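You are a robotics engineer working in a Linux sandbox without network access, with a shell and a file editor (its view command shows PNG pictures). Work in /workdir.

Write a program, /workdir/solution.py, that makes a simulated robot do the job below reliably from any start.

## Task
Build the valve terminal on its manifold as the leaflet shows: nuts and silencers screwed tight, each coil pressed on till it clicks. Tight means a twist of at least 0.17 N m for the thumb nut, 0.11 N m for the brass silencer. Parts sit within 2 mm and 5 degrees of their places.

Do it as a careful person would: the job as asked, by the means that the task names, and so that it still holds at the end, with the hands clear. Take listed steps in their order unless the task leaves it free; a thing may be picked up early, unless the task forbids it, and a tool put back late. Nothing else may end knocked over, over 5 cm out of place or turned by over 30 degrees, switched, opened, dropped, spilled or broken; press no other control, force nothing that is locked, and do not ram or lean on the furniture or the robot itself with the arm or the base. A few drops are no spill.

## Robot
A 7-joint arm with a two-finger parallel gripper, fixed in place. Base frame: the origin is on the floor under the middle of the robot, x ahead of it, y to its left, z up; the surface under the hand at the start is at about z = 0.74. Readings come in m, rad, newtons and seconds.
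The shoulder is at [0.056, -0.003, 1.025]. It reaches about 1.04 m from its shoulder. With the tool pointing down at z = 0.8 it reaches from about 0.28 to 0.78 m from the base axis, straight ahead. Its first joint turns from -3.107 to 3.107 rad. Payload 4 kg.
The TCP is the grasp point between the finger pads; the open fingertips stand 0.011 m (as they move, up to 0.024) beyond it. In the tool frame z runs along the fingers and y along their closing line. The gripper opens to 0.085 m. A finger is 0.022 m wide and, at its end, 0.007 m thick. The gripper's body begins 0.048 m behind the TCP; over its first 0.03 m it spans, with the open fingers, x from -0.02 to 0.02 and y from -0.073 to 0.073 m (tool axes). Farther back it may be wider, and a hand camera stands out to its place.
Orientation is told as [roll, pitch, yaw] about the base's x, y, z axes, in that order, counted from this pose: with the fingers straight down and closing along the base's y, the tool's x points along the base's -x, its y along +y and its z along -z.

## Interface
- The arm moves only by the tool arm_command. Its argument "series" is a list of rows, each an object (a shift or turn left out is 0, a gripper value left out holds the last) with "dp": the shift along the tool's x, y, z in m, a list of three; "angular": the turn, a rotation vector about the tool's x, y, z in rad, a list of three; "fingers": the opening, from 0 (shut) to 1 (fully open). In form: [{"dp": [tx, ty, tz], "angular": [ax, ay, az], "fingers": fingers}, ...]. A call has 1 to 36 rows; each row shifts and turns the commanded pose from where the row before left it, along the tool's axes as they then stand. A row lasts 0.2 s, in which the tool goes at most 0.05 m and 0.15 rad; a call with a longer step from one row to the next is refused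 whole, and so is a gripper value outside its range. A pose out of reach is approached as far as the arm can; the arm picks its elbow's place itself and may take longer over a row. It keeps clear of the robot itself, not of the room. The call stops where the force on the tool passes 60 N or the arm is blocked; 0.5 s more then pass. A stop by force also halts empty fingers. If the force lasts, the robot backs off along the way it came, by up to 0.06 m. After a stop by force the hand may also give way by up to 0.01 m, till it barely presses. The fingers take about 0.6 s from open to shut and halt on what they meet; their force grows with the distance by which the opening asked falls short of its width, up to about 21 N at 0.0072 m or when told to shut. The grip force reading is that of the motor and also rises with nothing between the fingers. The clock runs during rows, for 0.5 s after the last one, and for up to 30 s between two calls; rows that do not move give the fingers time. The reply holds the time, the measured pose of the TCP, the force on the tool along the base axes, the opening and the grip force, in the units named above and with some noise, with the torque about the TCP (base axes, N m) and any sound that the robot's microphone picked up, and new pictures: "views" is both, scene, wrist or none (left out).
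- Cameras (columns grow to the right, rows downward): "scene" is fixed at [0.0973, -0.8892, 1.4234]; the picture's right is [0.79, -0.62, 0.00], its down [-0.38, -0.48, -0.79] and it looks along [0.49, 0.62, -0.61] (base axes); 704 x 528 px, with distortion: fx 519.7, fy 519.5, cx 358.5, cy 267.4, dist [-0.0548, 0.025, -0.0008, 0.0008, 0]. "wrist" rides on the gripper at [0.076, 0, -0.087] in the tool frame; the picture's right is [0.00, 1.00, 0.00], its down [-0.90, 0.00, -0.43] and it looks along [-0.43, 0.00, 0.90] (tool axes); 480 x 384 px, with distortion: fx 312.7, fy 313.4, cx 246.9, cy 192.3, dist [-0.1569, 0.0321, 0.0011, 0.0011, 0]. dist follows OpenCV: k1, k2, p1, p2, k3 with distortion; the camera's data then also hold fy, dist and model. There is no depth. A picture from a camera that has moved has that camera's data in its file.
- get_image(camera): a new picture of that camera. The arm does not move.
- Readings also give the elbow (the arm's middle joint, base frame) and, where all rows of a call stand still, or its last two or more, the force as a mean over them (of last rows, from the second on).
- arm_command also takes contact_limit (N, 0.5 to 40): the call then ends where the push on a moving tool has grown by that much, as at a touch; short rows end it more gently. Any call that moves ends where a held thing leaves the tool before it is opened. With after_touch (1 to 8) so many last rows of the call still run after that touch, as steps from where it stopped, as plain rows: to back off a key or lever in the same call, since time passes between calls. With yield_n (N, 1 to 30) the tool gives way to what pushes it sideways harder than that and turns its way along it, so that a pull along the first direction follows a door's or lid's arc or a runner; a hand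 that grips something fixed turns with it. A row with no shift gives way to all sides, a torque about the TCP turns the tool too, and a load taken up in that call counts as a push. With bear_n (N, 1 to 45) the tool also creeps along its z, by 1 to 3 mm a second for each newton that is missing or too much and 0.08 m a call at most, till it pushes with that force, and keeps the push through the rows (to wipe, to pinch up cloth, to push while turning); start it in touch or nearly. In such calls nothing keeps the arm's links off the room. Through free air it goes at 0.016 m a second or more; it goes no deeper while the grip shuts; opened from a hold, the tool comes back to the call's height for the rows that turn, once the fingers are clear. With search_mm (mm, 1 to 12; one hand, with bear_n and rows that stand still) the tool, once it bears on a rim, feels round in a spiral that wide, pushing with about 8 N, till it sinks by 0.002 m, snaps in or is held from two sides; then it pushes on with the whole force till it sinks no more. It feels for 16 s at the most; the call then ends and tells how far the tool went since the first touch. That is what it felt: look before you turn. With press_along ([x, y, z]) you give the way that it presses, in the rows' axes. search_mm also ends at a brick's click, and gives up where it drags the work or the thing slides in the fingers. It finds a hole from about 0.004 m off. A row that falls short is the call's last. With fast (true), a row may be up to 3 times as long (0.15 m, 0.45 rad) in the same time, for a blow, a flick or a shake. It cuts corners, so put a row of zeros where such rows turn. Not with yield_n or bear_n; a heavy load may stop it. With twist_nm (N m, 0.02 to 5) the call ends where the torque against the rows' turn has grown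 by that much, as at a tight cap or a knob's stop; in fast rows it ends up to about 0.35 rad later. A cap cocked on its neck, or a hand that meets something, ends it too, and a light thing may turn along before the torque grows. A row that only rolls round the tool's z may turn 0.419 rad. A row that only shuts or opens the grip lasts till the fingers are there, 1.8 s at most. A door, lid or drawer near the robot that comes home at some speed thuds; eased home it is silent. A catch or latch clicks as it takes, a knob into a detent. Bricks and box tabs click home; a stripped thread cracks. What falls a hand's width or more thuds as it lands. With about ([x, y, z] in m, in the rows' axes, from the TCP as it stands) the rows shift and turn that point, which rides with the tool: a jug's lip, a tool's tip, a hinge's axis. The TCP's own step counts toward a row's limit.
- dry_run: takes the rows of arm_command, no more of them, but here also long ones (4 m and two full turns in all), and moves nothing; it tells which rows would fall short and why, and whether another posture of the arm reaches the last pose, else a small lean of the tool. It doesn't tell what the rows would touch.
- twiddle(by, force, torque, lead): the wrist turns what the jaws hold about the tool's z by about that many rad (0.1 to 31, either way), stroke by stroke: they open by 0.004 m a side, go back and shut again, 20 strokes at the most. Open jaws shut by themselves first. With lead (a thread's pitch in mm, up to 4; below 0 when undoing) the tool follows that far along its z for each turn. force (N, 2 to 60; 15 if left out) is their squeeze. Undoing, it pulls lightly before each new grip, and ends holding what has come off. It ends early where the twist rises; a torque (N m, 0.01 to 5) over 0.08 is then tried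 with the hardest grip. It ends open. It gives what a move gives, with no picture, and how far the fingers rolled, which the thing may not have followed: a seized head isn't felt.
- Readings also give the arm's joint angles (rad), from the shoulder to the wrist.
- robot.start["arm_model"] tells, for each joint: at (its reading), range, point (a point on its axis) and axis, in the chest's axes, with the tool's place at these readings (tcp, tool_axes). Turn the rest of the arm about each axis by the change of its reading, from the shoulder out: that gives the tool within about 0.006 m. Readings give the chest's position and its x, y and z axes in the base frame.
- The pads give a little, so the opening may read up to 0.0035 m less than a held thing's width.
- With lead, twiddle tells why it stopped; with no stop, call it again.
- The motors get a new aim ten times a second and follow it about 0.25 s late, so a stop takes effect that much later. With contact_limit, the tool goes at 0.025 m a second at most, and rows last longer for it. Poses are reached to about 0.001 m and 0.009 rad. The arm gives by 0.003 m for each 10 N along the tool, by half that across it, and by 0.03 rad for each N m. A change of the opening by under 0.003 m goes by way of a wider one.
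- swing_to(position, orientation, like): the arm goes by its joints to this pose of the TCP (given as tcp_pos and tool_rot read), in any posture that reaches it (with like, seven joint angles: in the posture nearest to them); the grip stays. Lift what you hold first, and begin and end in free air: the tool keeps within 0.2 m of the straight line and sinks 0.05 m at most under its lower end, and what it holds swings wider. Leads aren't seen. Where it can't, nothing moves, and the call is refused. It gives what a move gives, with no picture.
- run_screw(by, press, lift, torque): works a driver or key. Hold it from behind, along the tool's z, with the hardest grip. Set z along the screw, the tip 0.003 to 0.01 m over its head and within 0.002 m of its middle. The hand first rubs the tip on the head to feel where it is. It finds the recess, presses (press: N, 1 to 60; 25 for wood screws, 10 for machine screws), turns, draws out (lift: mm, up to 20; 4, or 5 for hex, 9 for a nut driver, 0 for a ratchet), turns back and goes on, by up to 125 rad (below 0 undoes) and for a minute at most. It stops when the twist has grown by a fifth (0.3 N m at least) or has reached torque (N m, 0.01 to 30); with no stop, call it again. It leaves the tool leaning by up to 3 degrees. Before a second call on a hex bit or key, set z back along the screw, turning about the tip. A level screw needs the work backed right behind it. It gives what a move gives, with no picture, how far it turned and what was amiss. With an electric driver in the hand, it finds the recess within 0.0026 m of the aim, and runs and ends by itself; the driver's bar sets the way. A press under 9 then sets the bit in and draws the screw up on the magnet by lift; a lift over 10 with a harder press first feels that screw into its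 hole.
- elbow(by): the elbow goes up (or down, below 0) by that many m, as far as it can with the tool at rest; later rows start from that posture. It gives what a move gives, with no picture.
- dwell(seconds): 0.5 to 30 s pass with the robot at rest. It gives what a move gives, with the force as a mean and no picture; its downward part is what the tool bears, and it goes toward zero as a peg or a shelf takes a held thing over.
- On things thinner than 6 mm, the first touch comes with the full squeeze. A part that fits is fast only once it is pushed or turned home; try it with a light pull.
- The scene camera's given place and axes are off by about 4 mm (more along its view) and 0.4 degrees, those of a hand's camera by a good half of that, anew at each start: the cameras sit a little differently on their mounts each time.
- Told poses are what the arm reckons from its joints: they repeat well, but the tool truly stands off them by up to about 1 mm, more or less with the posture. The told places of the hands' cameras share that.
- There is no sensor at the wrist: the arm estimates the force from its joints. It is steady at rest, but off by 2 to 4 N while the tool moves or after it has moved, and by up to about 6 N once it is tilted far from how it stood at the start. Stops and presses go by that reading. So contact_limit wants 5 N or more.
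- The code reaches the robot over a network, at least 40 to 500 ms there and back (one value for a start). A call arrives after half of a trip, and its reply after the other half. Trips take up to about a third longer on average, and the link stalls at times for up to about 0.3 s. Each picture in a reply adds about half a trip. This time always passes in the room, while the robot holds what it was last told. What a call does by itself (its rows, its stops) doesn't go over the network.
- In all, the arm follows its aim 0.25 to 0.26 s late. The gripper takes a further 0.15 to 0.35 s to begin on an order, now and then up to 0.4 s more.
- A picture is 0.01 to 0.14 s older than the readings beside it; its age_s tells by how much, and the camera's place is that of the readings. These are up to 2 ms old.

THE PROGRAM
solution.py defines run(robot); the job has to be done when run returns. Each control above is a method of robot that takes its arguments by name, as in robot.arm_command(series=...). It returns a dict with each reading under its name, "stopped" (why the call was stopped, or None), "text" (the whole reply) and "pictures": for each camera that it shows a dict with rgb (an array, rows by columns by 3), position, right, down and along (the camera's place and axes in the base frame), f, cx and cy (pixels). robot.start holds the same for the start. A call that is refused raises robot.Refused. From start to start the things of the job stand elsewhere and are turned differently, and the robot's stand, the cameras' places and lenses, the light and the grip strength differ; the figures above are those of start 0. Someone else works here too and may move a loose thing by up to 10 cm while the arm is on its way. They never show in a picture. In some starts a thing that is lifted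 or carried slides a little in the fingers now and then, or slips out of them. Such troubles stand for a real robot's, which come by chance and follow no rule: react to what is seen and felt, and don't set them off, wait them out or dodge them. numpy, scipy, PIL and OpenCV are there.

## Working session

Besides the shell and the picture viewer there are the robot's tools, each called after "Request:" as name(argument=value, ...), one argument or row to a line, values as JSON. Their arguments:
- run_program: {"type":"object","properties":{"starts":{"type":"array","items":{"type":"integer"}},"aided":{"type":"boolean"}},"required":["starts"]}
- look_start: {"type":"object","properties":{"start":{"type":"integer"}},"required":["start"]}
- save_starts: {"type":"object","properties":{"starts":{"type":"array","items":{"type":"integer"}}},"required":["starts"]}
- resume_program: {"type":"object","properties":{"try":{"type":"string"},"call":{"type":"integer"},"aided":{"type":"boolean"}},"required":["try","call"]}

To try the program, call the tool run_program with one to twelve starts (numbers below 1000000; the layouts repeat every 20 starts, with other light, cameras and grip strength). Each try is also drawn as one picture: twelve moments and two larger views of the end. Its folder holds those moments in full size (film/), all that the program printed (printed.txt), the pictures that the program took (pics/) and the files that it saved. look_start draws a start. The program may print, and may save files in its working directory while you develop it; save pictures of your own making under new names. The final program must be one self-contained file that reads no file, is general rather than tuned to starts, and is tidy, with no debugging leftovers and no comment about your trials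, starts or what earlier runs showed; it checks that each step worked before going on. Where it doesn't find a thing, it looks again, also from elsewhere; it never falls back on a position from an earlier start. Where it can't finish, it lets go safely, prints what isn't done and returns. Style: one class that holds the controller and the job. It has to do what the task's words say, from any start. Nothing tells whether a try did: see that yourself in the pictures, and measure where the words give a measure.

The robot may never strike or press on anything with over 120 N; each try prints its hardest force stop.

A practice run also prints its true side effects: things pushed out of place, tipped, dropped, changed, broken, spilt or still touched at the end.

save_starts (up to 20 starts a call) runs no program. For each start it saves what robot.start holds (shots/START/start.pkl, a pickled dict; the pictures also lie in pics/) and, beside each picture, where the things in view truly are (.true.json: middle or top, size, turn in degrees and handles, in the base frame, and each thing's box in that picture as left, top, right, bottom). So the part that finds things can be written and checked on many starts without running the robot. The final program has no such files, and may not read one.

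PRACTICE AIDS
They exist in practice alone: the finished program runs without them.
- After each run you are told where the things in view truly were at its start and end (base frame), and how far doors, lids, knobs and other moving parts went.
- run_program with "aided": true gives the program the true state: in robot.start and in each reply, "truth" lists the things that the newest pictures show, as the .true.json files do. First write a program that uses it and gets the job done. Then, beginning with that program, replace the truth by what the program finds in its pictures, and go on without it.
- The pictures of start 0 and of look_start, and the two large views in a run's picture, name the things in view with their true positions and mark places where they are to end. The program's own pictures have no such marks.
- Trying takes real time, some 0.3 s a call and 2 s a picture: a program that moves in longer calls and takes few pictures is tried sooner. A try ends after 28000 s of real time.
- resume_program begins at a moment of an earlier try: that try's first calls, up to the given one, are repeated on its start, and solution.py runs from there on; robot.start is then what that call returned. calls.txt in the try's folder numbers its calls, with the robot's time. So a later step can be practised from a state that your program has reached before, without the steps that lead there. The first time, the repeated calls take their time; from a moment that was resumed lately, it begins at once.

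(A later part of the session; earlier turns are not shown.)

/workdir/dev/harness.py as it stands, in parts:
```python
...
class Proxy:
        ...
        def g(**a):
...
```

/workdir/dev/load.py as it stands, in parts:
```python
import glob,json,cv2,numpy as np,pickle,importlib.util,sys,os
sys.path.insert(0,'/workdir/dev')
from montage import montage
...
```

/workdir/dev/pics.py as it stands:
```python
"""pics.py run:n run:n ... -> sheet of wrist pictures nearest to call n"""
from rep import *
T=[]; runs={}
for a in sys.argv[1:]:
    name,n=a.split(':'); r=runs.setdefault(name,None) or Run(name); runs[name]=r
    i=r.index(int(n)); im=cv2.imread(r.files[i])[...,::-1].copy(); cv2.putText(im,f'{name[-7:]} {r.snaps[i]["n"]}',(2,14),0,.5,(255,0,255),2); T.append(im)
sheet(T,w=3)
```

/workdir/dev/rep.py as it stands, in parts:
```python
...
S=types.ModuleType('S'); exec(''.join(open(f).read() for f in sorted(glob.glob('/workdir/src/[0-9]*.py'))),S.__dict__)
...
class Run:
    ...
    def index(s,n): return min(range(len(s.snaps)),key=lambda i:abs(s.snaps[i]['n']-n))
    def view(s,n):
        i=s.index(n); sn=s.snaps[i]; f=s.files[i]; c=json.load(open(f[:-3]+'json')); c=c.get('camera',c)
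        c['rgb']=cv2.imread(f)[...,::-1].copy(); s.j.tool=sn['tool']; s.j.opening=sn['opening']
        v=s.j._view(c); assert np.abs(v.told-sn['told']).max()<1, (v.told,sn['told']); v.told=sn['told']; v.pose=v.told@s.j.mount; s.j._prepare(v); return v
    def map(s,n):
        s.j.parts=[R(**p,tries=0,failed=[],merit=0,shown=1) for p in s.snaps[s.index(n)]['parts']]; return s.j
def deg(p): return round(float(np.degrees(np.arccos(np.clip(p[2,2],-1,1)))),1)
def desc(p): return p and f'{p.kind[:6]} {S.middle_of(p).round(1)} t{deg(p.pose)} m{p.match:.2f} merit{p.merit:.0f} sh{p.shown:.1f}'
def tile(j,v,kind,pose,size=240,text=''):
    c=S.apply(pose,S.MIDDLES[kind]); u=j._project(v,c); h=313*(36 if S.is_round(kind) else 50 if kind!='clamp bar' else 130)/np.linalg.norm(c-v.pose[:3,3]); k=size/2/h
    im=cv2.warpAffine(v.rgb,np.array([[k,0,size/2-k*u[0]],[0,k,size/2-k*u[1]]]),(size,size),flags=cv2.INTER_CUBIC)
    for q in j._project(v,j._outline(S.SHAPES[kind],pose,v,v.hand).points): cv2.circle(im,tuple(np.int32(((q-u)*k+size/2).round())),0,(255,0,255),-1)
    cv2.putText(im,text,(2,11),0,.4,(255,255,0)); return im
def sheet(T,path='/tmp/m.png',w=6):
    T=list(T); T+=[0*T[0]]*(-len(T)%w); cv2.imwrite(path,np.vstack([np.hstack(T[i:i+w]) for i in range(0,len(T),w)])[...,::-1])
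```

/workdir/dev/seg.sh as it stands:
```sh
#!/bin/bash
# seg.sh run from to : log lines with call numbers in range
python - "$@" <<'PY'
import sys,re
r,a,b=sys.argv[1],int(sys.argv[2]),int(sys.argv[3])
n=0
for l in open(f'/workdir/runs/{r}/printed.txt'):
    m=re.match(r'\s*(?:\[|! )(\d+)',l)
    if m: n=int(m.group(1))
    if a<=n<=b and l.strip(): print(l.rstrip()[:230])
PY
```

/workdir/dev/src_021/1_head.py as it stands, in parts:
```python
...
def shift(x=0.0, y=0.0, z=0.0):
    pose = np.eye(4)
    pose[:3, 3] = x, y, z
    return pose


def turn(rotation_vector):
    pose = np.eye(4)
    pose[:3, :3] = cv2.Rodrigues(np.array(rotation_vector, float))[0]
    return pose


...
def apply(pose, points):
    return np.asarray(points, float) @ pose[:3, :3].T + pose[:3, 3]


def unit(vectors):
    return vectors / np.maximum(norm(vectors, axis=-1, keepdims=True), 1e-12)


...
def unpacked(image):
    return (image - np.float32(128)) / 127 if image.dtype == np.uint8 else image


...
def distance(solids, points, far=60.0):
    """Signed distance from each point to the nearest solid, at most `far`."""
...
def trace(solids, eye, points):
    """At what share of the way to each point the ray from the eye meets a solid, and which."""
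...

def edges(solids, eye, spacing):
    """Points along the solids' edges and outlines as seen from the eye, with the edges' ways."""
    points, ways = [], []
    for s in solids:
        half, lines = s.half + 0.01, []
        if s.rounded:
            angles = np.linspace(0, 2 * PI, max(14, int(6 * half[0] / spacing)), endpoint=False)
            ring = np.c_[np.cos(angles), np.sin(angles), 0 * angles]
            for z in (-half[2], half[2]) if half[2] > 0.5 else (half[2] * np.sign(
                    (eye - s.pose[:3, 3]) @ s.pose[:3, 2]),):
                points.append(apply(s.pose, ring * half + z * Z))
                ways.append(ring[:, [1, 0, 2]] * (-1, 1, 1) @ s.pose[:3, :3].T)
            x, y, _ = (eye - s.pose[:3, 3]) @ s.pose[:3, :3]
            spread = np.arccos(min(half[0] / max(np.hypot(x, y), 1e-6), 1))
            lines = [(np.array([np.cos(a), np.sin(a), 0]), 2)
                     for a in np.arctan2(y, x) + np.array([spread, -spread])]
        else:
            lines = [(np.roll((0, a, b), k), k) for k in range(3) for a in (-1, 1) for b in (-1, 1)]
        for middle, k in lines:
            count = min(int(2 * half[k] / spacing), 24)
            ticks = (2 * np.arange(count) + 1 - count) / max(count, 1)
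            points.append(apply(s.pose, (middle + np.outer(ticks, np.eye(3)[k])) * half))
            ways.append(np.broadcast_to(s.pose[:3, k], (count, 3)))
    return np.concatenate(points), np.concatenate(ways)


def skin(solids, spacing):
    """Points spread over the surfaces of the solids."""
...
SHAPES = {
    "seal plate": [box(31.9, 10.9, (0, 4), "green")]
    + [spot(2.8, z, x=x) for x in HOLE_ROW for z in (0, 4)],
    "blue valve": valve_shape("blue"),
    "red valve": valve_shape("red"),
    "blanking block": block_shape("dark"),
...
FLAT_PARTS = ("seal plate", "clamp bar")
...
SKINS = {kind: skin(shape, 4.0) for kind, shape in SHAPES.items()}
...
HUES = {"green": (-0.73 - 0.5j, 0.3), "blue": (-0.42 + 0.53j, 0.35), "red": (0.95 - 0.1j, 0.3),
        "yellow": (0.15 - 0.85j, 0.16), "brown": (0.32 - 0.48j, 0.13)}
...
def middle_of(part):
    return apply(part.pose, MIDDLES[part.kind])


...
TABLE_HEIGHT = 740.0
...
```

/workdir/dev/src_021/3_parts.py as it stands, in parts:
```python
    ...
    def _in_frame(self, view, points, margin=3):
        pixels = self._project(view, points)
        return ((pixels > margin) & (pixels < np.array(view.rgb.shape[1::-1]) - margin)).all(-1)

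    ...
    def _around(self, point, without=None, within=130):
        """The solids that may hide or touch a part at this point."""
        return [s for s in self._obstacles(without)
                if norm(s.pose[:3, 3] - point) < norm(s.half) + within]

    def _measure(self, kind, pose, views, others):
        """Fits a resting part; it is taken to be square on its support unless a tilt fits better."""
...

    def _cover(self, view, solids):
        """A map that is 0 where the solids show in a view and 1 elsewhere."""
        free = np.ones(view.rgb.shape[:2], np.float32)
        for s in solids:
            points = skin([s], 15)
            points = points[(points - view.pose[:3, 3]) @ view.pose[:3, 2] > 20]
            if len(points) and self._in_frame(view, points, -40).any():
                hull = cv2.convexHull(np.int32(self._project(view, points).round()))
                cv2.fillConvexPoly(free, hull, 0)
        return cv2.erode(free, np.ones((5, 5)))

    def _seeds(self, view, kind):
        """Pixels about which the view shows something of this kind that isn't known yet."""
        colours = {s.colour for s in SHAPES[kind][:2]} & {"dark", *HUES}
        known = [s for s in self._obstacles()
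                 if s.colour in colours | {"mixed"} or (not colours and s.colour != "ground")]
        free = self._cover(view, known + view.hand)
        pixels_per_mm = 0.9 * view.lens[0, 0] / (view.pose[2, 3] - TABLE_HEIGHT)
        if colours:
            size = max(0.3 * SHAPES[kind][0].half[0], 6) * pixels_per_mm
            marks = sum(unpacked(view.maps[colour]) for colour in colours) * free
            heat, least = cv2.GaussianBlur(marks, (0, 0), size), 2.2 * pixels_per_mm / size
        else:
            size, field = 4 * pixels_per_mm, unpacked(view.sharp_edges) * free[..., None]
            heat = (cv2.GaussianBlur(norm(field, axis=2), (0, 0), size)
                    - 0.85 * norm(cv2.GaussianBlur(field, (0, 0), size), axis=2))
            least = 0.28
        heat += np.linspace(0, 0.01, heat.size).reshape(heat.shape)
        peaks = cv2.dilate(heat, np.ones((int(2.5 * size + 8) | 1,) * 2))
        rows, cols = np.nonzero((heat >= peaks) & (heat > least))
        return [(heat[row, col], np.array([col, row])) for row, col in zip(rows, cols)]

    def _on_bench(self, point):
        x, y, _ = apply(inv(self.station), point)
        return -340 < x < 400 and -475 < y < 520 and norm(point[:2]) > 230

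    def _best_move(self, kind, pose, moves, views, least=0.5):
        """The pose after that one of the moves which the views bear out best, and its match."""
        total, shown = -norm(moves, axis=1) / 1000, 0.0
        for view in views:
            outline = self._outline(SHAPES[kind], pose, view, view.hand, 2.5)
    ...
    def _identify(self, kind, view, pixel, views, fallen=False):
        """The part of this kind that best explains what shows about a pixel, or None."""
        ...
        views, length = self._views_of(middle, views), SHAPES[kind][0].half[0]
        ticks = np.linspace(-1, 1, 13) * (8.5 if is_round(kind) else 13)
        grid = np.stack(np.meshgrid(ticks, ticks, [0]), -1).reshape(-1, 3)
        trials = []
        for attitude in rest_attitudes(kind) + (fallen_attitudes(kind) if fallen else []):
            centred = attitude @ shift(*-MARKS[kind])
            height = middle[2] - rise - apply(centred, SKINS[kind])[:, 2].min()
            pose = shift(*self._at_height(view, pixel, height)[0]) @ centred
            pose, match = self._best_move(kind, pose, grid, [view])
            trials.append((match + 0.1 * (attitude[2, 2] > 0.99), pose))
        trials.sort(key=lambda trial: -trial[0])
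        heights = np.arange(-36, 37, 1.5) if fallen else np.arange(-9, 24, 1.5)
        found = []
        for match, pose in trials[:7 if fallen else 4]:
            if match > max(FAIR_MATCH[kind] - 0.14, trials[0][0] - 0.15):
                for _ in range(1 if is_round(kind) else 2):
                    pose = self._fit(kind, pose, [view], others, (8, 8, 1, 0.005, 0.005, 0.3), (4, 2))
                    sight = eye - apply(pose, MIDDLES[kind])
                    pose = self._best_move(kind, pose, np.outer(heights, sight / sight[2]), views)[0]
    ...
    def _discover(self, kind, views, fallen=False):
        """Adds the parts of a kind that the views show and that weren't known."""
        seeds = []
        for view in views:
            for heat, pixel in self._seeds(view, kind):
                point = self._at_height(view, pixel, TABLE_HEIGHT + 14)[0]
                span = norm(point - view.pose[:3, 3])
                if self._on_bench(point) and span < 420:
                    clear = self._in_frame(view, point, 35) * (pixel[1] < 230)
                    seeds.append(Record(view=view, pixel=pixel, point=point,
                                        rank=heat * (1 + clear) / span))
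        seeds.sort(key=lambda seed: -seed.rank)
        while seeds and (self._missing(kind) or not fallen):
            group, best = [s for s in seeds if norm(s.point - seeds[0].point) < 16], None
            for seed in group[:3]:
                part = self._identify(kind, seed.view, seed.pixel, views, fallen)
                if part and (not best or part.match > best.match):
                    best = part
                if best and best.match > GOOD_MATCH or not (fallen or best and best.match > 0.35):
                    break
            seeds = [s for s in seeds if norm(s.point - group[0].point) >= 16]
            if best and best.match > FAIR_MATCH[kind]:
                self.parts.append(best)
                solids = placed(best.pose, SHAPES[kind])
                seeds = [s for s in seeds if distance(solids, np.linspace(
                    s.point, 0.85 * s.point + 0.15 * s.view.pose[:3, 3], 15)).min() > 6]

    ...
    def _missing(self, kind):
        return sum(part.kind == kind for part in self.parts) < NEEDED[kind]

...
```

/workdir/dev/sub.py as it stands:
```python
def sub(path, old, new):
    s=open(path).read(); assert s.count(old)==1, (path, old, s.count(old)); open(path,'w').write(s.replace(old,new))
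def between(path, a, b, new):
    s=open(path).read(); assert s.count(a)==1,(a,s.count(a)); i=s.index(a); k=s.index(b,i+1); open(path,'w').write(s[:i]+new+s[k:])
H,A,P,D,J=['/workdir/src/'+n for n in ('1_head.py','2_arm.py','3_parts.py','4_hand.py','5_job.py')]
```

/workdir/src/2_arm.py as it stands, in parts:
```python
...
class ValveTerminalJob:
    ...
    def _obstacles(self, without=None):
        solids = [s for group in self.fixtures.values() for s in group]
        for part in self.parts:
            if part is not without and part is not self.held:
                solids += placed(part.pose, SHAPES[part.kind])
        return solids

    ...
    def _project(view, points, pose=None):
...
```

View /tmp/m.png

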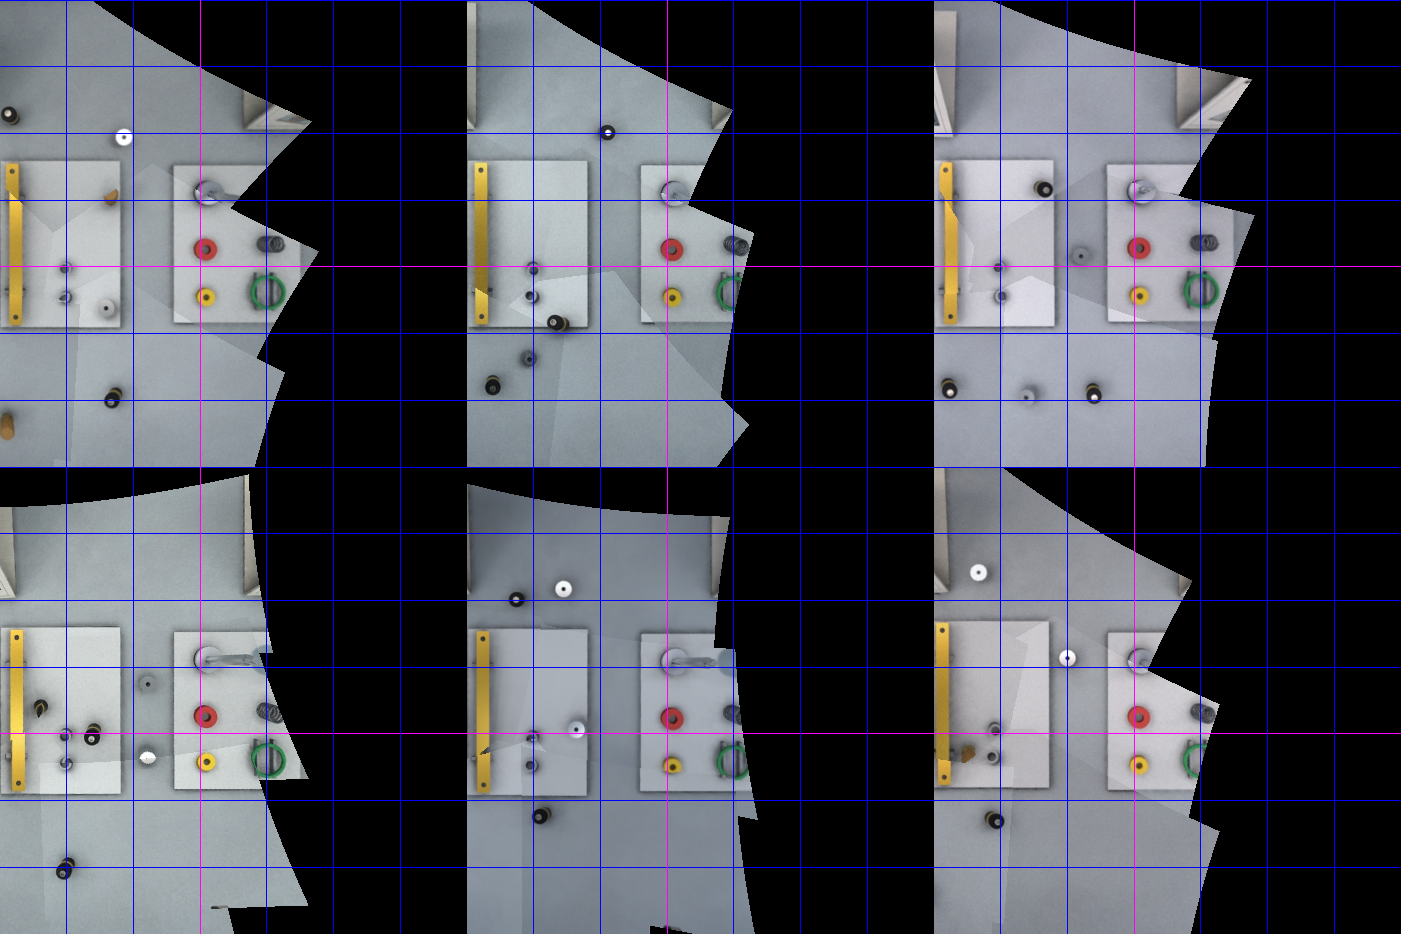

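View /workdir/runs/021_start20/pics/000_scene.png

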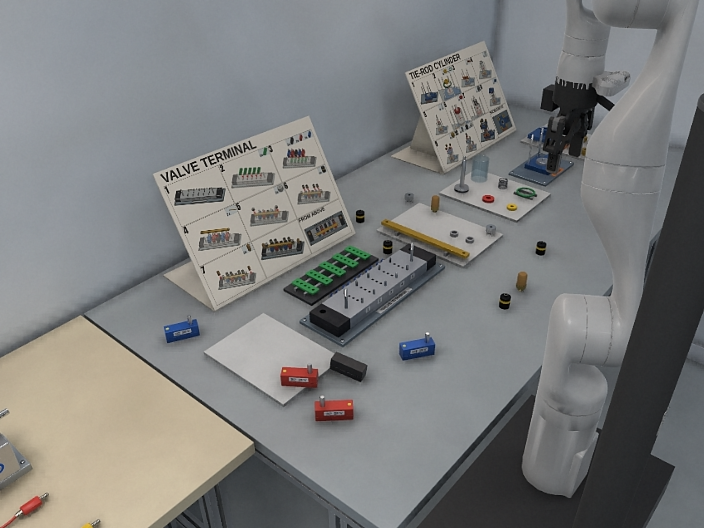

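```bash
cd /workdir; export OMP_NUM_THREADS=1 OPENBLAS_NUM_THREADS=1; dev/seg.sh 021_start22 560 606; dev/seg.sh 021_start29 570 612;  dev/seg.sh 021_start32 125 200 | grep -E "plan|NEAR|LOST|pick"; dev/seg.sh 021_start38 742 786;  python dev/pics.py 021_start22:596 021_start22:602 021_start29:590 021_start29:596 021_start29:608 021_start32:135 021_start32:196 021_start38:806 021_start38:803
```

```text
[570 1143] NEAR thumb nut [([117.0, 223.0, -19.0], 57.1, 0.62, '')]
[586 1176] NEAR thumb nut [([-50.0, 49.0, -14.0], 90.0, 0.81, '')]
[605 1231] NEAR thumb nut []
[605 1231] SEARCH thumb nut
[572 1269]   hover False true[ 0.3  0.3 -0.1] t0
[572 1269] pick False w41.6 False
[572 1269] NOPICK thumb nut
[575 1274] plan thumb nut [ 118. -766.  749.] tilt 0.0 m0.85 final None
[575 1274] plan thumb nut [ 118. -766.  749.] tilt 0.0 m0.85 stage c1.0 w24/42 a[ 1.  0. 10.] p15
[578 1282]   hover True true[ 0.5  0.  -0.1] t0
[581 1290]   shut w23.5 g22.9 tip746.4 (2.1, False) [-0.3, 1.2, 1.9]
[582 1291] pick True w23.5 [ 0.3  0.  -0.1]
[582 1291] DROP thumb nut
     ! 583 arm_command ['heard: thud']
[586 1304] LOST thumb nut [-167.  282.  160.]
[599 1341] NEAR thumb nut []
[611 1380] NEAR thumb nut []
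[611 1380] SEARCH thumb nut
[125 267] pick True w22.0 [-0.5  0.  -0.7]
[129 273] LOST seal plate [ 65. -30.  87.]
[135 280] NEAR seal plate [([119.0, -55.0, -16.0], 0.0, 0.73, 'true[-0.8  0.3 -0.1] t0'), ([76.0, 15.0, 7.0], 96.9, 0.57, 'true[ -1.9  -2.4 -24.3] t137')]
[138 299] plan seal plate [678. 155. 758.] tilt 0.0 m0.74 final c3.0 w22/40 a[0. 0. 3.] p0
[145 316] pick True w22.0 [-1.4  0.  -0.6]
[157 329] plan seal plate [690. 108. 758.] tilt 0.0 m0.71 final c2.9 w22/40 a[0. 0. 3.] p0
[164 339] pick True w22.0 [-0.8  0.  -0.3]
[181 358] plan seal plate [632. 231. 780.] tilt 90.0 m0.60 final c9.4 w22/43 a[-3.  0.  9.] p30
[185 372] pick False w42.8 False
[199 441] NEAR seal plate []
[742 1470] NEAR solenoid coil [([74.0, -212.0, -15.0], 90.0, 0.74, '')]
[748 1486] plan solenoid coil [ 634. -402.  759.] tilt 90.0 m0.74 final None
[748 1486] plan solenoid coil [ 634. -402.  759.] tilt 90.0 m0.74 stage c3.0 w22/40 a[-1.  0. 15.] p45
[752 1498]   hover True
[755 1503]   shut w21.7 g41.6 tip750.7 (-1.4, False) [2.0, -0.2, -1.0]
[756 1504] pick True w21.7 [ 0.3  0.  -0.1]
[759 1511]   hand 0.66 [-0.8  0.2  0.3]
[764 1518]   lower 0.6 xy [ 0.1 -0.1] [1.5, -0.2, -1.2] False
[769 1524] plan solenoid coil [ 331. -371.  756.] tilt 0.0 m0.78 final c0.1 w22/40 a[-0.  0. 16.] p0
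[772 1528]   hover True
[775 1533]   shut w21.7 g42.2 tip753.6 (-0.8, False) [0.7, -0.1, -0.8]
[776 1534] pick True w21.7 [-0.2  0.   0.6]
[779 1539]   hand 0.67 [-0.2  0.2 -0. ]
     ! 781 arm_command ['heard: snap']
[781 1543]   lower -1.6 xy [0.2 0.2] [0.9, 1.6, 1.1] False
[785 1546] seated True 0.79 [ 0.3 -0.4  0. ]
[785 1546] CHECK coil
[785 1546] SEARCH solenoid coil
```

View /tmp/m.png

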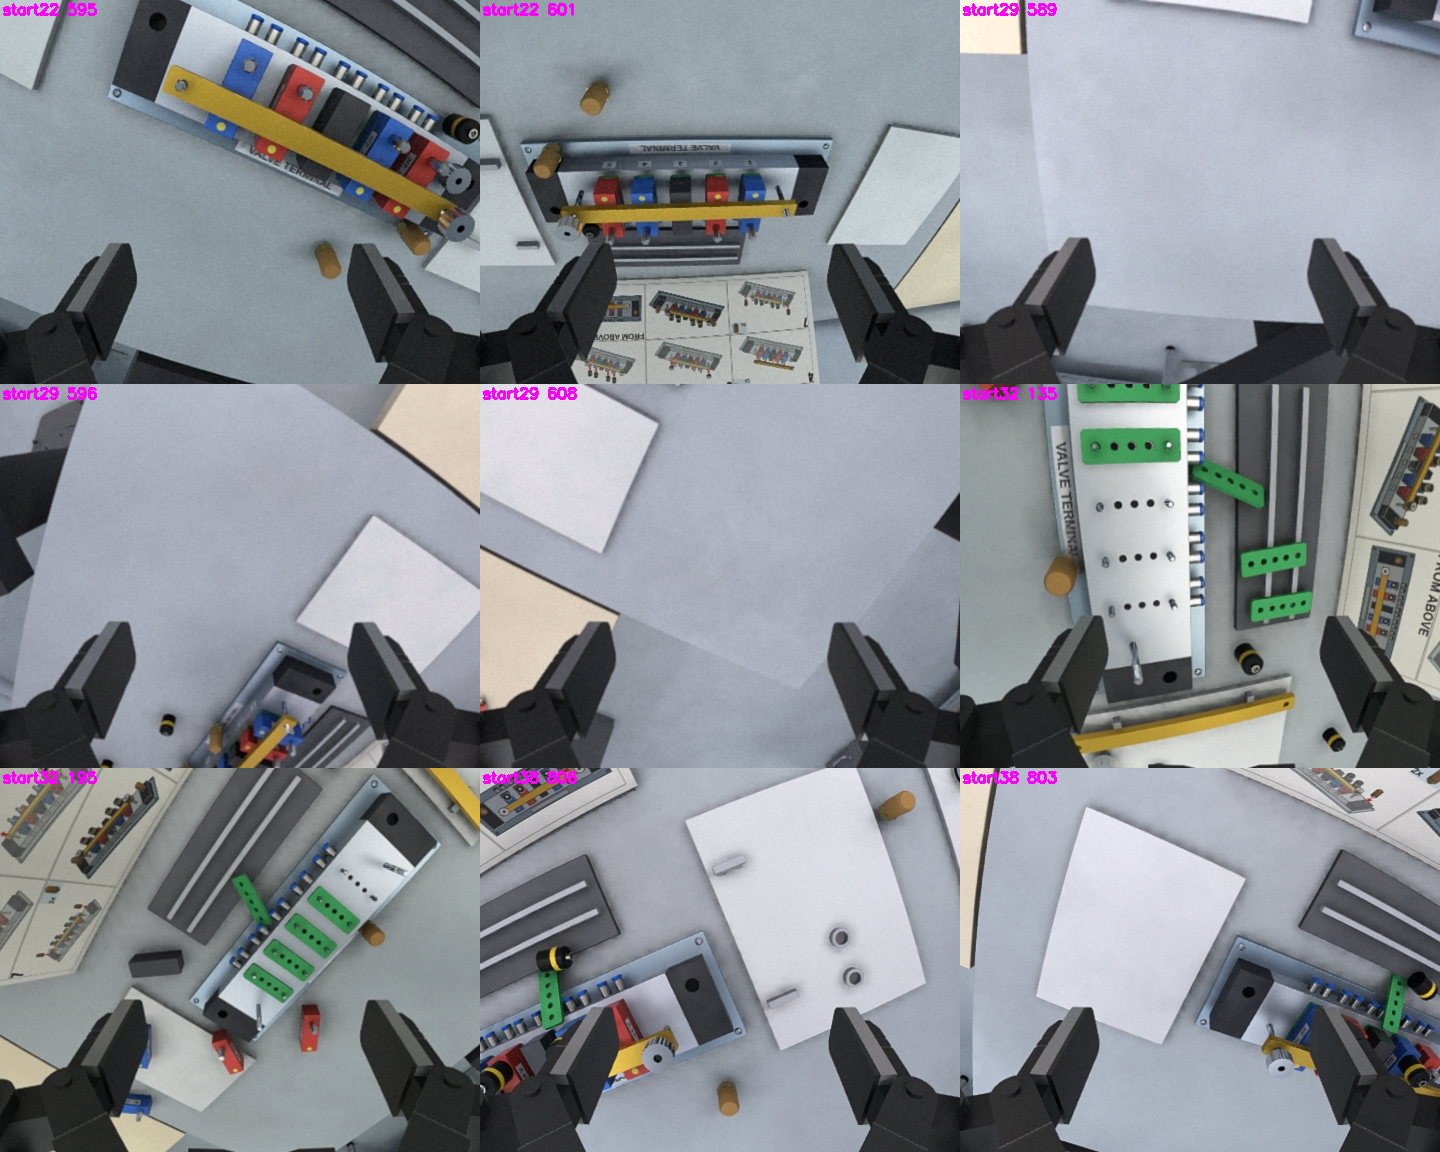

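```bash
cd /workdir; for r in runs/016_* runs/019_* runs/020_*; do grep -E "^\[[0-9]+ [0-9]+\] (LOST|NEAR|NOPICK|HIGH|UNSEATED|SEARCH|ROOM|NOTFAST|NOCLICK|ASIDE|HOME)" $r/printed.txt | awk -v r=${r#runs/} '{print r, $0}' | cut -c1-150 | head -14; done
```

```text
016_start0 [551 949] NOCLICK
016_start16 [253 376] NOPICK clamp bar
016_start16 [469 845] NOCLICK
016_start16 [491 876] NOCLICK
016_start16 [513 910] NOCLICK
016_start16 [586 1036] NOTFAST brass silencer
016_start16 [590 1050] NOTFAST brass silencer
016_start16 [663 1214] NOPICK brass silencer
016_start16 [671 1227] NOPICK brass silencer
016_start16 [688 1248] NOPICK brass silencer
016_start16 [705 1267] NOPICK brass silencer
016_start16 [723 1295] NOPICK brass silencer
016_start16 [740 1314] NOPICK brass silencer
016_start16 [758 1333] NOPICK brass silencer
016_start16 [776 1355] NOPICK brass silencer
016_start2 [160 219] HIGH blue valve 4.6
016_start2 [257 375] NOPICK clamp bar
016_start2 [263 381] NOPICK clamp bar
016_start2 [302 445] NOTFAST thumb nut
016_start2 [519 921] NOCLICK
016_start2 [604 1036] NOCLICK
016_start3 [269 398] NOPICK clamp bar
016_start3 [275 404] NOPICK clamp bar
016_start3 [309 451] NOPICK thumb nut
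016_start3 [421 663] NOTFAST thumb nut
016_start3 [425 676] NOTFAST thumb nut
016_start3 [434 692] HIGH thumb nut 3.2
016_start3 [629 1084] NOPICK solenoid coil
016_start3 [750 1307] NOTFAST brass silencer
016_start3 [754 1320] NOTFAST brass silencer
016_start6 [306 441] NOPICK clamp bar
016_start6 [312 449] NOPICK clamp bar
016_start6 [519 890] NOCLICK
016_start6 [582 980] NOCLICK
016_start9 [512 1036] NOCLICK
016_start9 [544 1086] NOPICK solenoid coil
019_start10 [294 538] HIGH thumb nut 2.8
019_start10 [299 565] NOTFAST thumb nut
019_start10 [303 579] NOTFAST thumb nut
019_start10 [315 608] NOTFAST thumb nut
019_start10 [319 623] NOTFAST thumb nut
019_start10 [331 652] NOTFAST thumb nut
019_start10 [335 667] NOTFAST thumb nut
019_start10 [337 675] ASIDE thumb nut
019_start10 [417 876] NOTFAST thumb nut
019_start10 [421 890] NOTFAST thumb nut
019_start10 [429 911] HIGH thumb nut 3.0
019_start10 [723 1627] NOTFAST brass silencer
019_start10 [769 1758] HOME [-0.6  1.  -1.1  1.5  0.9  1.3  0.3] 
019_start16 [475 1014] NOCLICK
019_start16 [557 1167] NOCLICK
019_start16 [579 1205] HIGH brass silencer 2.5
019_start16 [584 1231] NOTFAST brass silencer
019_start16 [588 1245] NOTFAST brass silencer
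019_start16 [726 1589] HOME [-0.6  1.  -1.2  1.5  0.9  1.3  0.3] 
019_start5 [547 1138] NOCLICK
019_start5 [629 1324] NEAR brass silencer []
019_start5 [629 1324] SEARCH brass silencer
019_start5 [744 1575] HOME [-0.4  1.  -1.2  1.5  0.9  1.3  0.2] 
019_start8 [353 651] NOPICK thumb nut
019_start8 [626 1226] NOTFAST brass silencer
019_start8 [630 1240] NOTFAST brass silencer
019_start8 [744 1521] HOME [-0.5  1.1 -1.3  1.5  1.   1.4  0.2] 
020_start1 [99 183] HIGH seal plate 7.4
020_start1 [101 186] LOST seal plate [-0.  0. 63.]
020_start1 [104 189] NEAR seal plate [([0.0, -1.0, 2.0], 0.0, 0.71, 'true[-0.4  0.8  0.5] t0')]
020_start1 [239 423] LOST blue valve [ 19. 412.  52.]
020_start1 [242 428] NEAR blue valve [([7.0, 404.0, -11.0], 0.0, 0.87, 'true[0.2 0.2 0.2] t0')]
020_start1 [242 428] NOPICK blue valve
020_start1 [316 567] HOME [ 0.   0.6  0.1  1.5 -0.1  1.1  0.3] stopped in row 7: the held thing left the tool; the commanded pose is now the measured 
020_start1 [320 576] LOST clamp bar [ -9. -23. 118.]
020_start1 [333 602] NEAR clamp bar []
020_start1 [333 602] SEARCH clamp bar
020_start1 [575 1159] NOCLICK
020_start1 [619 1232] NOCLICK
020_start1 [797 1638] HOME [-0.6  1.1 -1.3  1.5  1.   1.4  0.2] 
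020_start11 [665 1364] NOCLICK
020_start11 [879 1834] HOME [-0.4  1.  -1.2  1.5  0.9  1.3  0.3] 
020_start12 [491 843] NOCLICK
020_start12 [513 874] NOCLICK
020_start12 [575 969] NOCLICK
020_start12 [724 1260] HOME [-0.5  1.1 -1.3  1.5  1.1  1.4  0.2] 
020_start13 [500 868] NOCLICK
020_start13 [686 1207] HOME [-0.5  1.  -1.1  1.3  0.9  1.3  0.4] 
020_start14 [60 114] LOST seal plate [14. 76. 53.]
020_start14 [63 117] NEAR seal plate [([-0.0, 90.0, 1.0], 0.0, 0.88, 'true[ 0.3 -0.1  0.9] t0')]
020_start14 [134 214] HOME [ 0.2  0.8  0.   1.4 -0.   1.  -0.2] stopped in row 6: the held thing left the tool; the commanded pose is now the measured
020_start14 [138 222] LOST seal plate [ -1. -38.  79.]
020_start14 [144 230] NEAR seal plate [([0.0, -22.0, 2.0], 0.0, 0.69, 'true[ 0.1 -0.9  0.2] t0')]
020_start14 [281 458] HOME [0.4 0.6 0.  1.4 0.  1.1 0.5] stopped in row 16: the held thing left the tool; the commanded pose is now the measured one
020_start14 [285 466] LOST blanking block [ 0.  0. 86.]
020_start14 [288 468] NEAR blanking block [([-103.0, 51.0, -21.0], 0.0, 0.84, 'true[ 0.  -0.6  0.2] t0')]
020_start14 [340 550] HOME [ 0.7  0.5 -0.1  1.7  0.1  1.  -0.6] stopped in row 9: the held thing left the tool; the commanded pose is now the measured
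020_start14 [344 560] LOST red valve [ -0. -74.  84.]
020_start14 [356 576] NEAR red valve []
020_start14 [356 576] SEARCH red valve
020_start14 [488 749] HOME [-0.4  0.6 -0.3  1.6  0.2  1.  -1.1] 
020_start15 [99 170] HOME [ 0.2  0.7 -0.1  1.6  0.1  0.8 -0.3] stopped in row 6: the held thing left the tool; the commanded pose is now the measured 
020_start15 [103 178] LOST seal plate [-1.  1. 80.]
020_start15 [106 180] NEAR seal plate [([11.0, -13.0, 2.0], 0.0, 0.79, 'true[-0.  -0.1 -0.3] t0')]
020_start15 [220 361] HOME [ 0.6  1.  -0.2  0.6  0.2  1.5 -0.3] stopped in row 7: the held thing left the tool; the commanded pose is now the measured
020_start15 [224 371] LOST blanking block [ 1.  1. 85.]
020_start15 [237 392] NEAR blanking block []
020_start15 [237 392] SEARCH blanking block
020_start15 [309 515] HIGH blanking block 7.8
020_start15 [314 522] HIGH blanking block 7.8
020_start15 [317 526] HIGH blanking block 7.8
020_start15 [320 531] HIGH blanking block 7.8
020_start15 [324 536] HIGH blanking block 7.6
020_start15 [329 543] HIGH blanking block 7.9
020_start15 [334 549] HIGH blanking block 7.9
020_start17 [281 551] HOME [ 0.5  0.5  0.1  1.7 -0.1  1.   0. ] stopped in row 16: the held thing left the tool; the commanded pose is now the measure
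020_start17 [285 560] LOST red valve [ -0. -77.  86.]
020_start17 [295 576] NEAR red valve [([-129.0, 30.0, -11.0], 0.0, 0.77, 'true[1.4 0.3 0.3] t0')]
020_start17 [686 1471] NOPICK brass silencer
020_start17 [740 1603] HOME [-0.4  1.  -1.1  1.5  0.9  1.3  0.3] 
020_start18 [733 1348] HOME [-1.   1.1 -1.1  1.   1.   1.5  0.5] 
020_start19 [491 904] NOPICK solenoid coil
020_start19 [508 928] NOCLICK
020_start19 [650 1159] LOST brass silencer [-103.  -28.   50.]
020_start19 [663 1182] NEAR brass silencer []
020_start19 [663 1182] NOPICK brass silencer
020_start19 [669 1190] NEAR brass silencer [([-136.0, 4.0, -24.0], 90.0, 0.73, '')]
020_start19 [813 1500] HOME [-0.4  1.1 -1.2  1.4  1.   1.4  0.3] 
020_start4 [509 905] NOCLICK
020_start4 [697 1271] HOME [-0.6  1.  -1.1  1.5  0.9  1.3  0.3] 
020_start7 [160 307] HIGH blue valve 5.6
020_start7 [194 374] ROOM blanking block
020_start7 [197 390] ROOM blanking block
020_start7 [200 406] ROOM blanking block
020_start7 [203 421] ROOM blanking block
020_start7 [206 436] ROOM blanking block
020_start7 [209 450] ROOM blanking block
020_start7 [212 466] ROOM blanking block
020_start7 [215 479] ROOM blanking block
020_start7 [218 494] ROOM blanking block
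020_start7 [221 507] ROOM blanking block
020_start7 [224 521] ROOM blanking block
020_start7 [227 534] ROOM blanking block
020_start7 [230 546] ROOM blanking block
```

```bash
cd /workdir; export OMP_NUM_THREADS=1 OPENBLAS_NUM_THREADS=1; cat > dev/f1.py <<'E'
from rep import *
T=[]
CASES=[('021_start32',(132,135),'seal plate'),('021_start32',(189,192,195,198),'seal plate'),('021_start38',(287,290,293),'seal plate'),('021_start22',(595,598,601,604),'thumb nut'),('021_start38',(800,803,806),'solenoid coil')]
for name,ns,kind in CASES:
    r=Run(name); j=r.map(ns[-1]); V=[r.view(n) for n in ns]
    j.parts=[p for p in j.parts if not(p.kind==kind and not p.built and (p.match<.62 or p.pose[2,2]<.9))]
    print(name,ns,kind,j._missing(kind),[(len(j._seeds(v,kind))) for v in V]); known=list(j.parts); t=time.time()
    j._discover(kind,V,fallen=True)
    for p in j.parts[len(known):]:
        print('   ',desc(p)); T+=[tile(j,v,kind,p.pose,200) for v in V[:3]]
    print('   time',round(time.time()-t,1))
    tr=[t for t in r.snaps[r.index(ns[-1])]['truth'] if t['name']==kind and t.get('tilt',0)>3]; print('   ',tr)
sheet(T)
E
timeout 500 python dev/f1.py
```

```text
021_start32 (132, 135) seal plate True [1, 1]
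    seal p [636.9 224.4 781.3] t96.9 m0.57 merit173 sh2.0
   time 15.8
    [{'name': 'seal plate', 'centre': [0.635, 0.222, 0.757], 'size': [0.022, 0.064, 0.004], 'yaw': 67.0, 'tilt': 137, 'foot_top_z': [0.748, 0.766]}]
021_start32 (189, 192, 195, 198) seal plate True [1, 1, 1, 1]
   time 26.6
    [{'name': 'seal plate', 'centre': [0.635, 0.222, 0.757], 'size': [0.022, 0.064, 0.004], 'yaw': 67.0, 'tilt': 137, 'foot_top_z': [0.748, 0.766]}]
021_start38 (287, 290, 293) seal plate True [1, 1, 1]
    seal p [ 638.2 -204.   782.2] t76.4 m0.70 merit341 sh3.0
   time 28.4
    [{'name': 'seal plate', 'centre': [0.56, -0.152, 0.776], 'size': [0.022, 0.064, 0.004], 'yaw': 90.0, 'tilt': 180, 'foot_top_z': [0.774, 0.778]}, {'name': 'seal plate', 'centre': [0.619, -0.204, 0.761], 'size': [0.022, 0.064, 0.004], 'yaw': -91.0, 'tilt': 37, 'foot_top_z': [0.74, 0.782]}]
021_start22 (595, 598, 601, 604) thumb nut True [3, 5, 7, 7]
   time 21.5
    []
021_start38 (800, 803, 806) solenoid coil True [2, 5, 6]
   time 4.7
    [{'name': 'solenoid coil', 'centre': [0.65, -0.225, 0.759], 'size': [0.022, 0.022, 0.027], 'yaw': 161.0, 'tilt': 88, 'foot_top_z': [0.744, 0.774]}]
```

View /tmp/m.png

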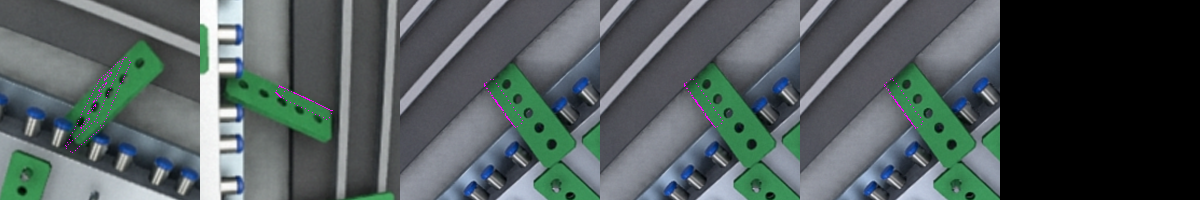

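```bash
cd /workdir; export OMP_NUM_THREADS=1 OPENBLAS_NUM_THREADS=1; cat > /tmp/e.py <<'E'
import sys; sys.path.insert(0,'/workdir/dev')
from sub import *
between(P,'    def _cover(self, view, solids):','    def _on_bench','''    def _cover(self, view, solids):
        """A map that is 0 where the solids show in a view and 1 elsewhere."""
        free = np.ones(view.rgb.shape[:2], np.float32)
        for s in solids:
            points = skin([s], 15)
            points = points[(points - view.pose[:3, 3]) @ view.pose[:3, 2] > 20]
            if len(points) and self._in_frame(view, points, -40).any():
                hull = cv2.convexHull(np.int32(self._project(view, points).round()))
                cv2.fillConvexPoly(free, hull, 0)
        return cv2.erode(free, np.ones((5, 5)))

    def _unexplained_edges(self, view, fallen):
        """The sharp edges that lie off all known things or, after a fall, off their edges."""
        solids, eye = [s for s in self._obstacles() if s.colour != "ground"], view.pose[:3, 3]
        busy = [s for s in solids if not fallen or s.colour == "mixed" or s.half.min() < 6.5]
        free = self._cover(view, busy + view.hand)
        points = edges([s for s in solids if s.colour != "mixed"], eye, 1.0, 300)[0]
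        points = points[self._in_frame(view, points)]
        points = points[trace(solids, eye, points)[0] > 0.99]
        lines = np.ones_like(free)
        lines[tuple(np.int32(self._project(view, points).round()).T[::-1])] = 0
        return unpacked(view.sharp_edges) * (free * cv2.erode(lines, np.ones((5, 5))))[..., None]

    def _seeds(self, view, kind, fallen=False):
        """Pixels about which the view shows something of this kind that isn't known yet."""
        colours, solids = {s.colour for s in SHAPES[kind][:2]} & {"dark", *HUES}, self._obstacles()
        pixels_per_mm = 0.9 * view.lens[0, 0] / (view.pose[2, 3] - TABLE_HEIGHT)
        if colours:
            if fallen and len(colours) > 1:
                colours, gain = {"yellow"}, 3
            else:
                gain = 1
            size = max(0.3 * SHAPES[kind][0].half[0], 6) * pixels_per_mm
            free = self._cover(view, view.hand + [s for s in solids if s.colour in {"mixed", *colours}])
            marks = gain * sum(unpacked(view.maps[colour]) for colour in colours) * free
            heat, least = cv2.GaussianBlur(marks, (0, 0), size), 2.2 * pixels_per_mm / size
        else:
            size, field = 4 * pixels_per_mm, self._unexplained_edges(view, fallen)
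            heat = (cv2.GaussianBlur(norm(field, axis=2), (0, 0), size)
                    - 0.85 * norm(cv2.GaussianBlur(field, (0, 0), size), axis=2))
            least = 0.2 if fallen else 0.28
        heat += np.linspace(0, 0.01, heat.size).reshape(heat.shape)
        peaks = cv2.dilate(heat, np.ones((int(2.5 * size + 8) | 1,) * 2))
        rows, cols = np.nonzero((heat >= peaks) & (heat > least))
        return [(heat[row, col], np.array([col, row])) for row, col in zip(rows, cols)]

''')
sub(H,'def edges(solids, eye, spacing):','def edges(solids, eye, spacing, most=24):')
sub(H,'count = min(int(2 * half[k] / spacing), 24)','count = min(int(2 * half[k] / spacing), most)')
sub(P,'for heat, pixel in self._seeds(view, kind):','for heat, pixel in self._seeds(view, kind, fallen):')
sub(P,'''            pose, match = self._best_move(kind, pose, grid, [view])
            trials.append((match + 0.1 * (attitude[2, 2] > 0.99), pose))
''','''            if kind not in FLAT_PARTS or abs(unit(eye - middle) @ pose[:3, 2]) > 0.35:
                pose, match = self._best_move(kind, pose, grid, [view])
                trials.append((match + 0.1 * (attitude[2, 2] > 0.99), pose))
''')
E
python /tmp/e.py; sed -i 's/j._seeds(v,kind)/j._seeds(v,kind,True)/' dev/f1.py; timeout 500 python dev/f1.py
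```

```text
021_start32 (132, 135) seal plate True [1, 1]
   time 6.6
    [{'name': 'seal plate', 'centre': [0.635, 0.222, 0.757], 'size': [0.022, 0.064, 0.004], 'yaw': 67.0, 'tilt': 137, 'foot_top_z': [0.748, 0.766]}]
021_start32 (189, 192, 195, 198) seal plate True [1, 1, 1, 1]
    seal p [646.  216.9 756.4] t43.2 m0.51 merit155 sh2.7
   time 14.5
    [{'name': 'seal plate', 'centre': [0.635, 0.222, 0.757], 'size': [0.022, 0.064, 0.004], 'yaw': 67.0, 'tilt': 137, 'foot_top_z': [0.748, 0.766]}]
021_start38 (287, 290, 293) seal plate True [1, 1, 1]
   time 4.7
    [{'name': 'seal plate', 'centre': [0.56, -0.152, 0.776], 'size': [0.022, 0.064, 0.004], 'yaw': 90.0, 'tilt': 180, 'foot_top_z': [0.774, 0.778]}, {'name': 'seal plate', 'centre': [0.619, -0.204, 0.761], 'size': [0.022, 0.064, 0.004], 'yaw': -91.0, 'tilt': 37, 'foot_top_z': [0.74, 0.782]}]
021_start22 (595, 598, 601, 604) thumb nut True [9, 10, 17, 10]
    thumb  [576.7  30.2 791.3] t83.7 m0.76 merit48 sh1.5
   time 35.9
    []
021_start38 (800, 803, 806) solenoid coil True [0, 1, 2]
    soleno [ 650.2 -226.9  758.9] t90.0 m0.65 merit219 sh2.0
   time 2.4
    [{'name': 'solenoid coil', 'centre': [0.65, -0.225, 0.759], 'size': [0.022, 0.022, 0.027], 'yaw': 161.0, 'tilt': 88, 'foot_top_z': [0.744, 0.774]}]
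```

View /tmp/m.png

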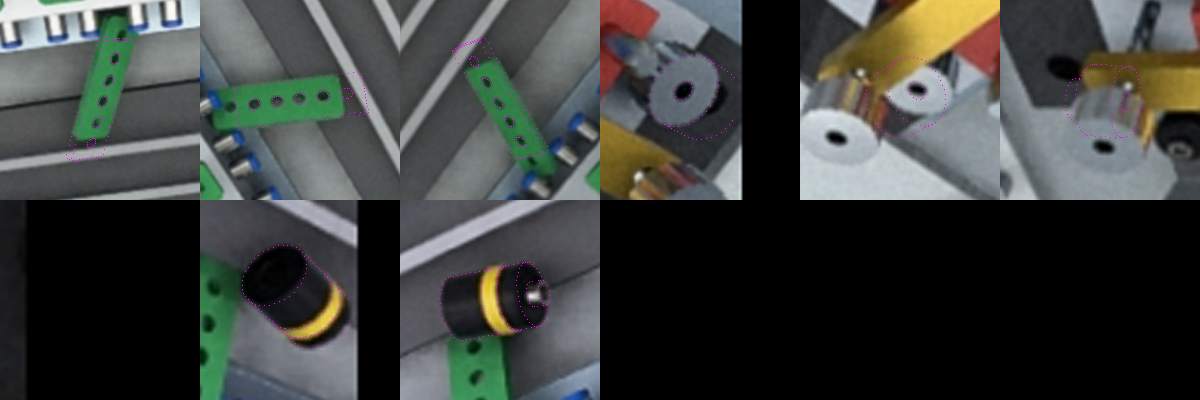

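```bash
cd /workdir; export OMP_NUM_THREADS=1 OPENBLAS_NUM_THREADS=1; cat > dev/f2.py <<'E'
from rep import *
T=[]
CASES=[('021_start32',(132,135),'seal plate'),('021_start32',(189,192,195,198),'seal plate'),('021_start38',(287,290,293),'seal plate')]
for name,ns,kind in CASES:
    r=Run(name); j=r.map(ns[-1]); V=[r.view(n) for n in ns]
    j.parts=[p for p in j.parts if not(p.kind==kind and not p.built and (p.match<.62 or p.pose[2,2]<.9))]
    m=j._measure
    def meas(kind,pose,views,others):
        p=m(kind,pose,views,others); g=S.distance(others,S.apply(p.pose,S.SKINS[kind]))
        print('     ',desc(p),'in',deg(pose),'gap',g.min().round(1),'core',S.distance(others,S.middle_of(p)[None]).round(1)); return p
    j._measure=meas
    print(name,ns)
    heat,px=j._seeds(V[0],kind,True)[0]
    print(desc(j._identify(kind,V[0],px,V,True)))
E
timeout 500 python dev/f2.py
```

```text
021_start32 (132, 135)
      seal p [634.3 220.5 745.4] t8.5 m0.35 merit-1 sh1.2 in 0.0 gap -5.9 core [5.3]
      seal p [634.2 219.9 750.1] t0.0 m0.31 merit-22 sh1.4 in 0.0 gap -0.0 core [10.]
      seal p [635.3 221.4 755.6] t43.5 m0.69 merit212 sh1.5 in 45.3 gap -5.3 core [15.1]
      seal p [635.9 221.1 753.6] t44.0 m0.64 merit173 sh1.5 in 49.0 gap -6.5 core [13.6]
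      seal p [635.5 221.3 756.7] t43.7 m0.70 merit230 sh1.7 in 42.0 gap -5.5 core [15.6]
      seal p [634.1 220.5 742.1] t0.0 m0.31 merit-13 sh0.8 in 0.0 gap -8.0 core [2.]
seal p [634.2 219.9 750.1] t0.0 m0.31 merit-22 sh1.4
021_start32 (189, 192, 195, 198)
      seal p [635.4 221.5 756.4] t43.1 m0.69 merit301 sh2.4 in 42.1 gap -5.6 core [15.5]
      seal p [646.  216.9 756.4] t43.2 m0.51 merit155 sh2.7 in 59.2 gap -3.3 core [8.7]
      seal p [635.6 220.9 755.4] t18.5 m0.42 merit57 sh2.3 in 0.0 gap -4.4 core [14.7]
      seal p [635.6 220.9 755.4] t18.1 m0.42 merit56 sh2.3 in 0.0 gap -4.2 core [14.8]
      seal p [635.4 221.5 756.5] t43.3 m0.69 merit307 sh2.4 in 57.7 gap -5.7 core [15.5]
seal p [646.  216.9 756.4] t43.2 m0.51 merit155 sh2.7
021_start38 (287, 290, 293)
None
```

```bash
cd /workdir; export OMP_NUM_THREADS=1 OPENBLAS_NUM_THREADS=1; cat > dev/f3.py <<'E'
from rep import *
r=Run('021_start38'); j=r.map(293); v=r.view(293); kind='seal plate'
j.parts=[p for p in j.parts if not(p.kind==kind and not p.built and (p.match<.62 or p.pose[2,2]<.9))]
heat,px=j._seeds(v,kind,True)[0]; print(px, j._project(v,np.array([619,-204,761.])))
pose=S.shift(619,-204,761)@S.turn(np.radians(37)*S.Y)@S.shift(0,0,-2)
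p=j._measure(kind,pose,[v],j._around(pose[:3,3])); print(desc(p))
bm=j._best_move; L=[]
def b(*a,**k):
    o=bm(*a,**k); L.append((round(float(o[1]),2),deg(o[0]),o[0][:3,3].round())); return o
j._best_move=b
print(desc(j._identify(kind,v,px,[v],True))); print(sorted(L,key=lambda t:-t[0])[:8])
T=[tile(j,v,kind,p.pose,400)]
r=Run('021_start33'); j=r.j; j.station=S.shift(609.4,109,774); v=r.view(8)
xs,ys=np.meshgrid(np.arange(75,25,-.125),np.arange(100,0,-.125),indexing='ij')
im=cv2.remap(v.rgb,j._project(v,S.apply(j.station,np.stack([xs,ys,0*xs-14],-1))).astype(np.float32),None,cv2.INTER_CUBIC)
for y in range(0,100,10): cv2.line(im,(int((100-y)*8),0),(int((100-y)*8),400),(255,0,0),1)
for x in range(30,75,10): cv2.line(im,(0,int((75-x)*8)),(800,int((75-x)*8)),(255,0,0),1)
cv2.imwrite('/tmp/m.png',np.hstack([T[0],im])[...,::-1])
E
timeout 500 python dev/f3.py
```

```text
[256 162] [244.77 148.97]
seal p [ 618.6 -204.7  761.5] t38.1 m0.70 merit123 sh0.9
None
[(0.31, 60.0, array([ 606., -207.,  793.])), (0.31, 67.5, array([ 620., -212.,  795.])), (0.3, 45.0, array([ 604., -207.,  788.])), (0.29, 22.5, array([ 612., -207.,  777.])), (0.28, 49.2, array([ 618., -208.,  784.])), (0.27, 67.5, array([ 618., -209.,  795.])), (0.26, 0.0, array([ 621., -207.,  765.])), (0.26, 49.2, array([ 610., -207.,  784.]))]
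```

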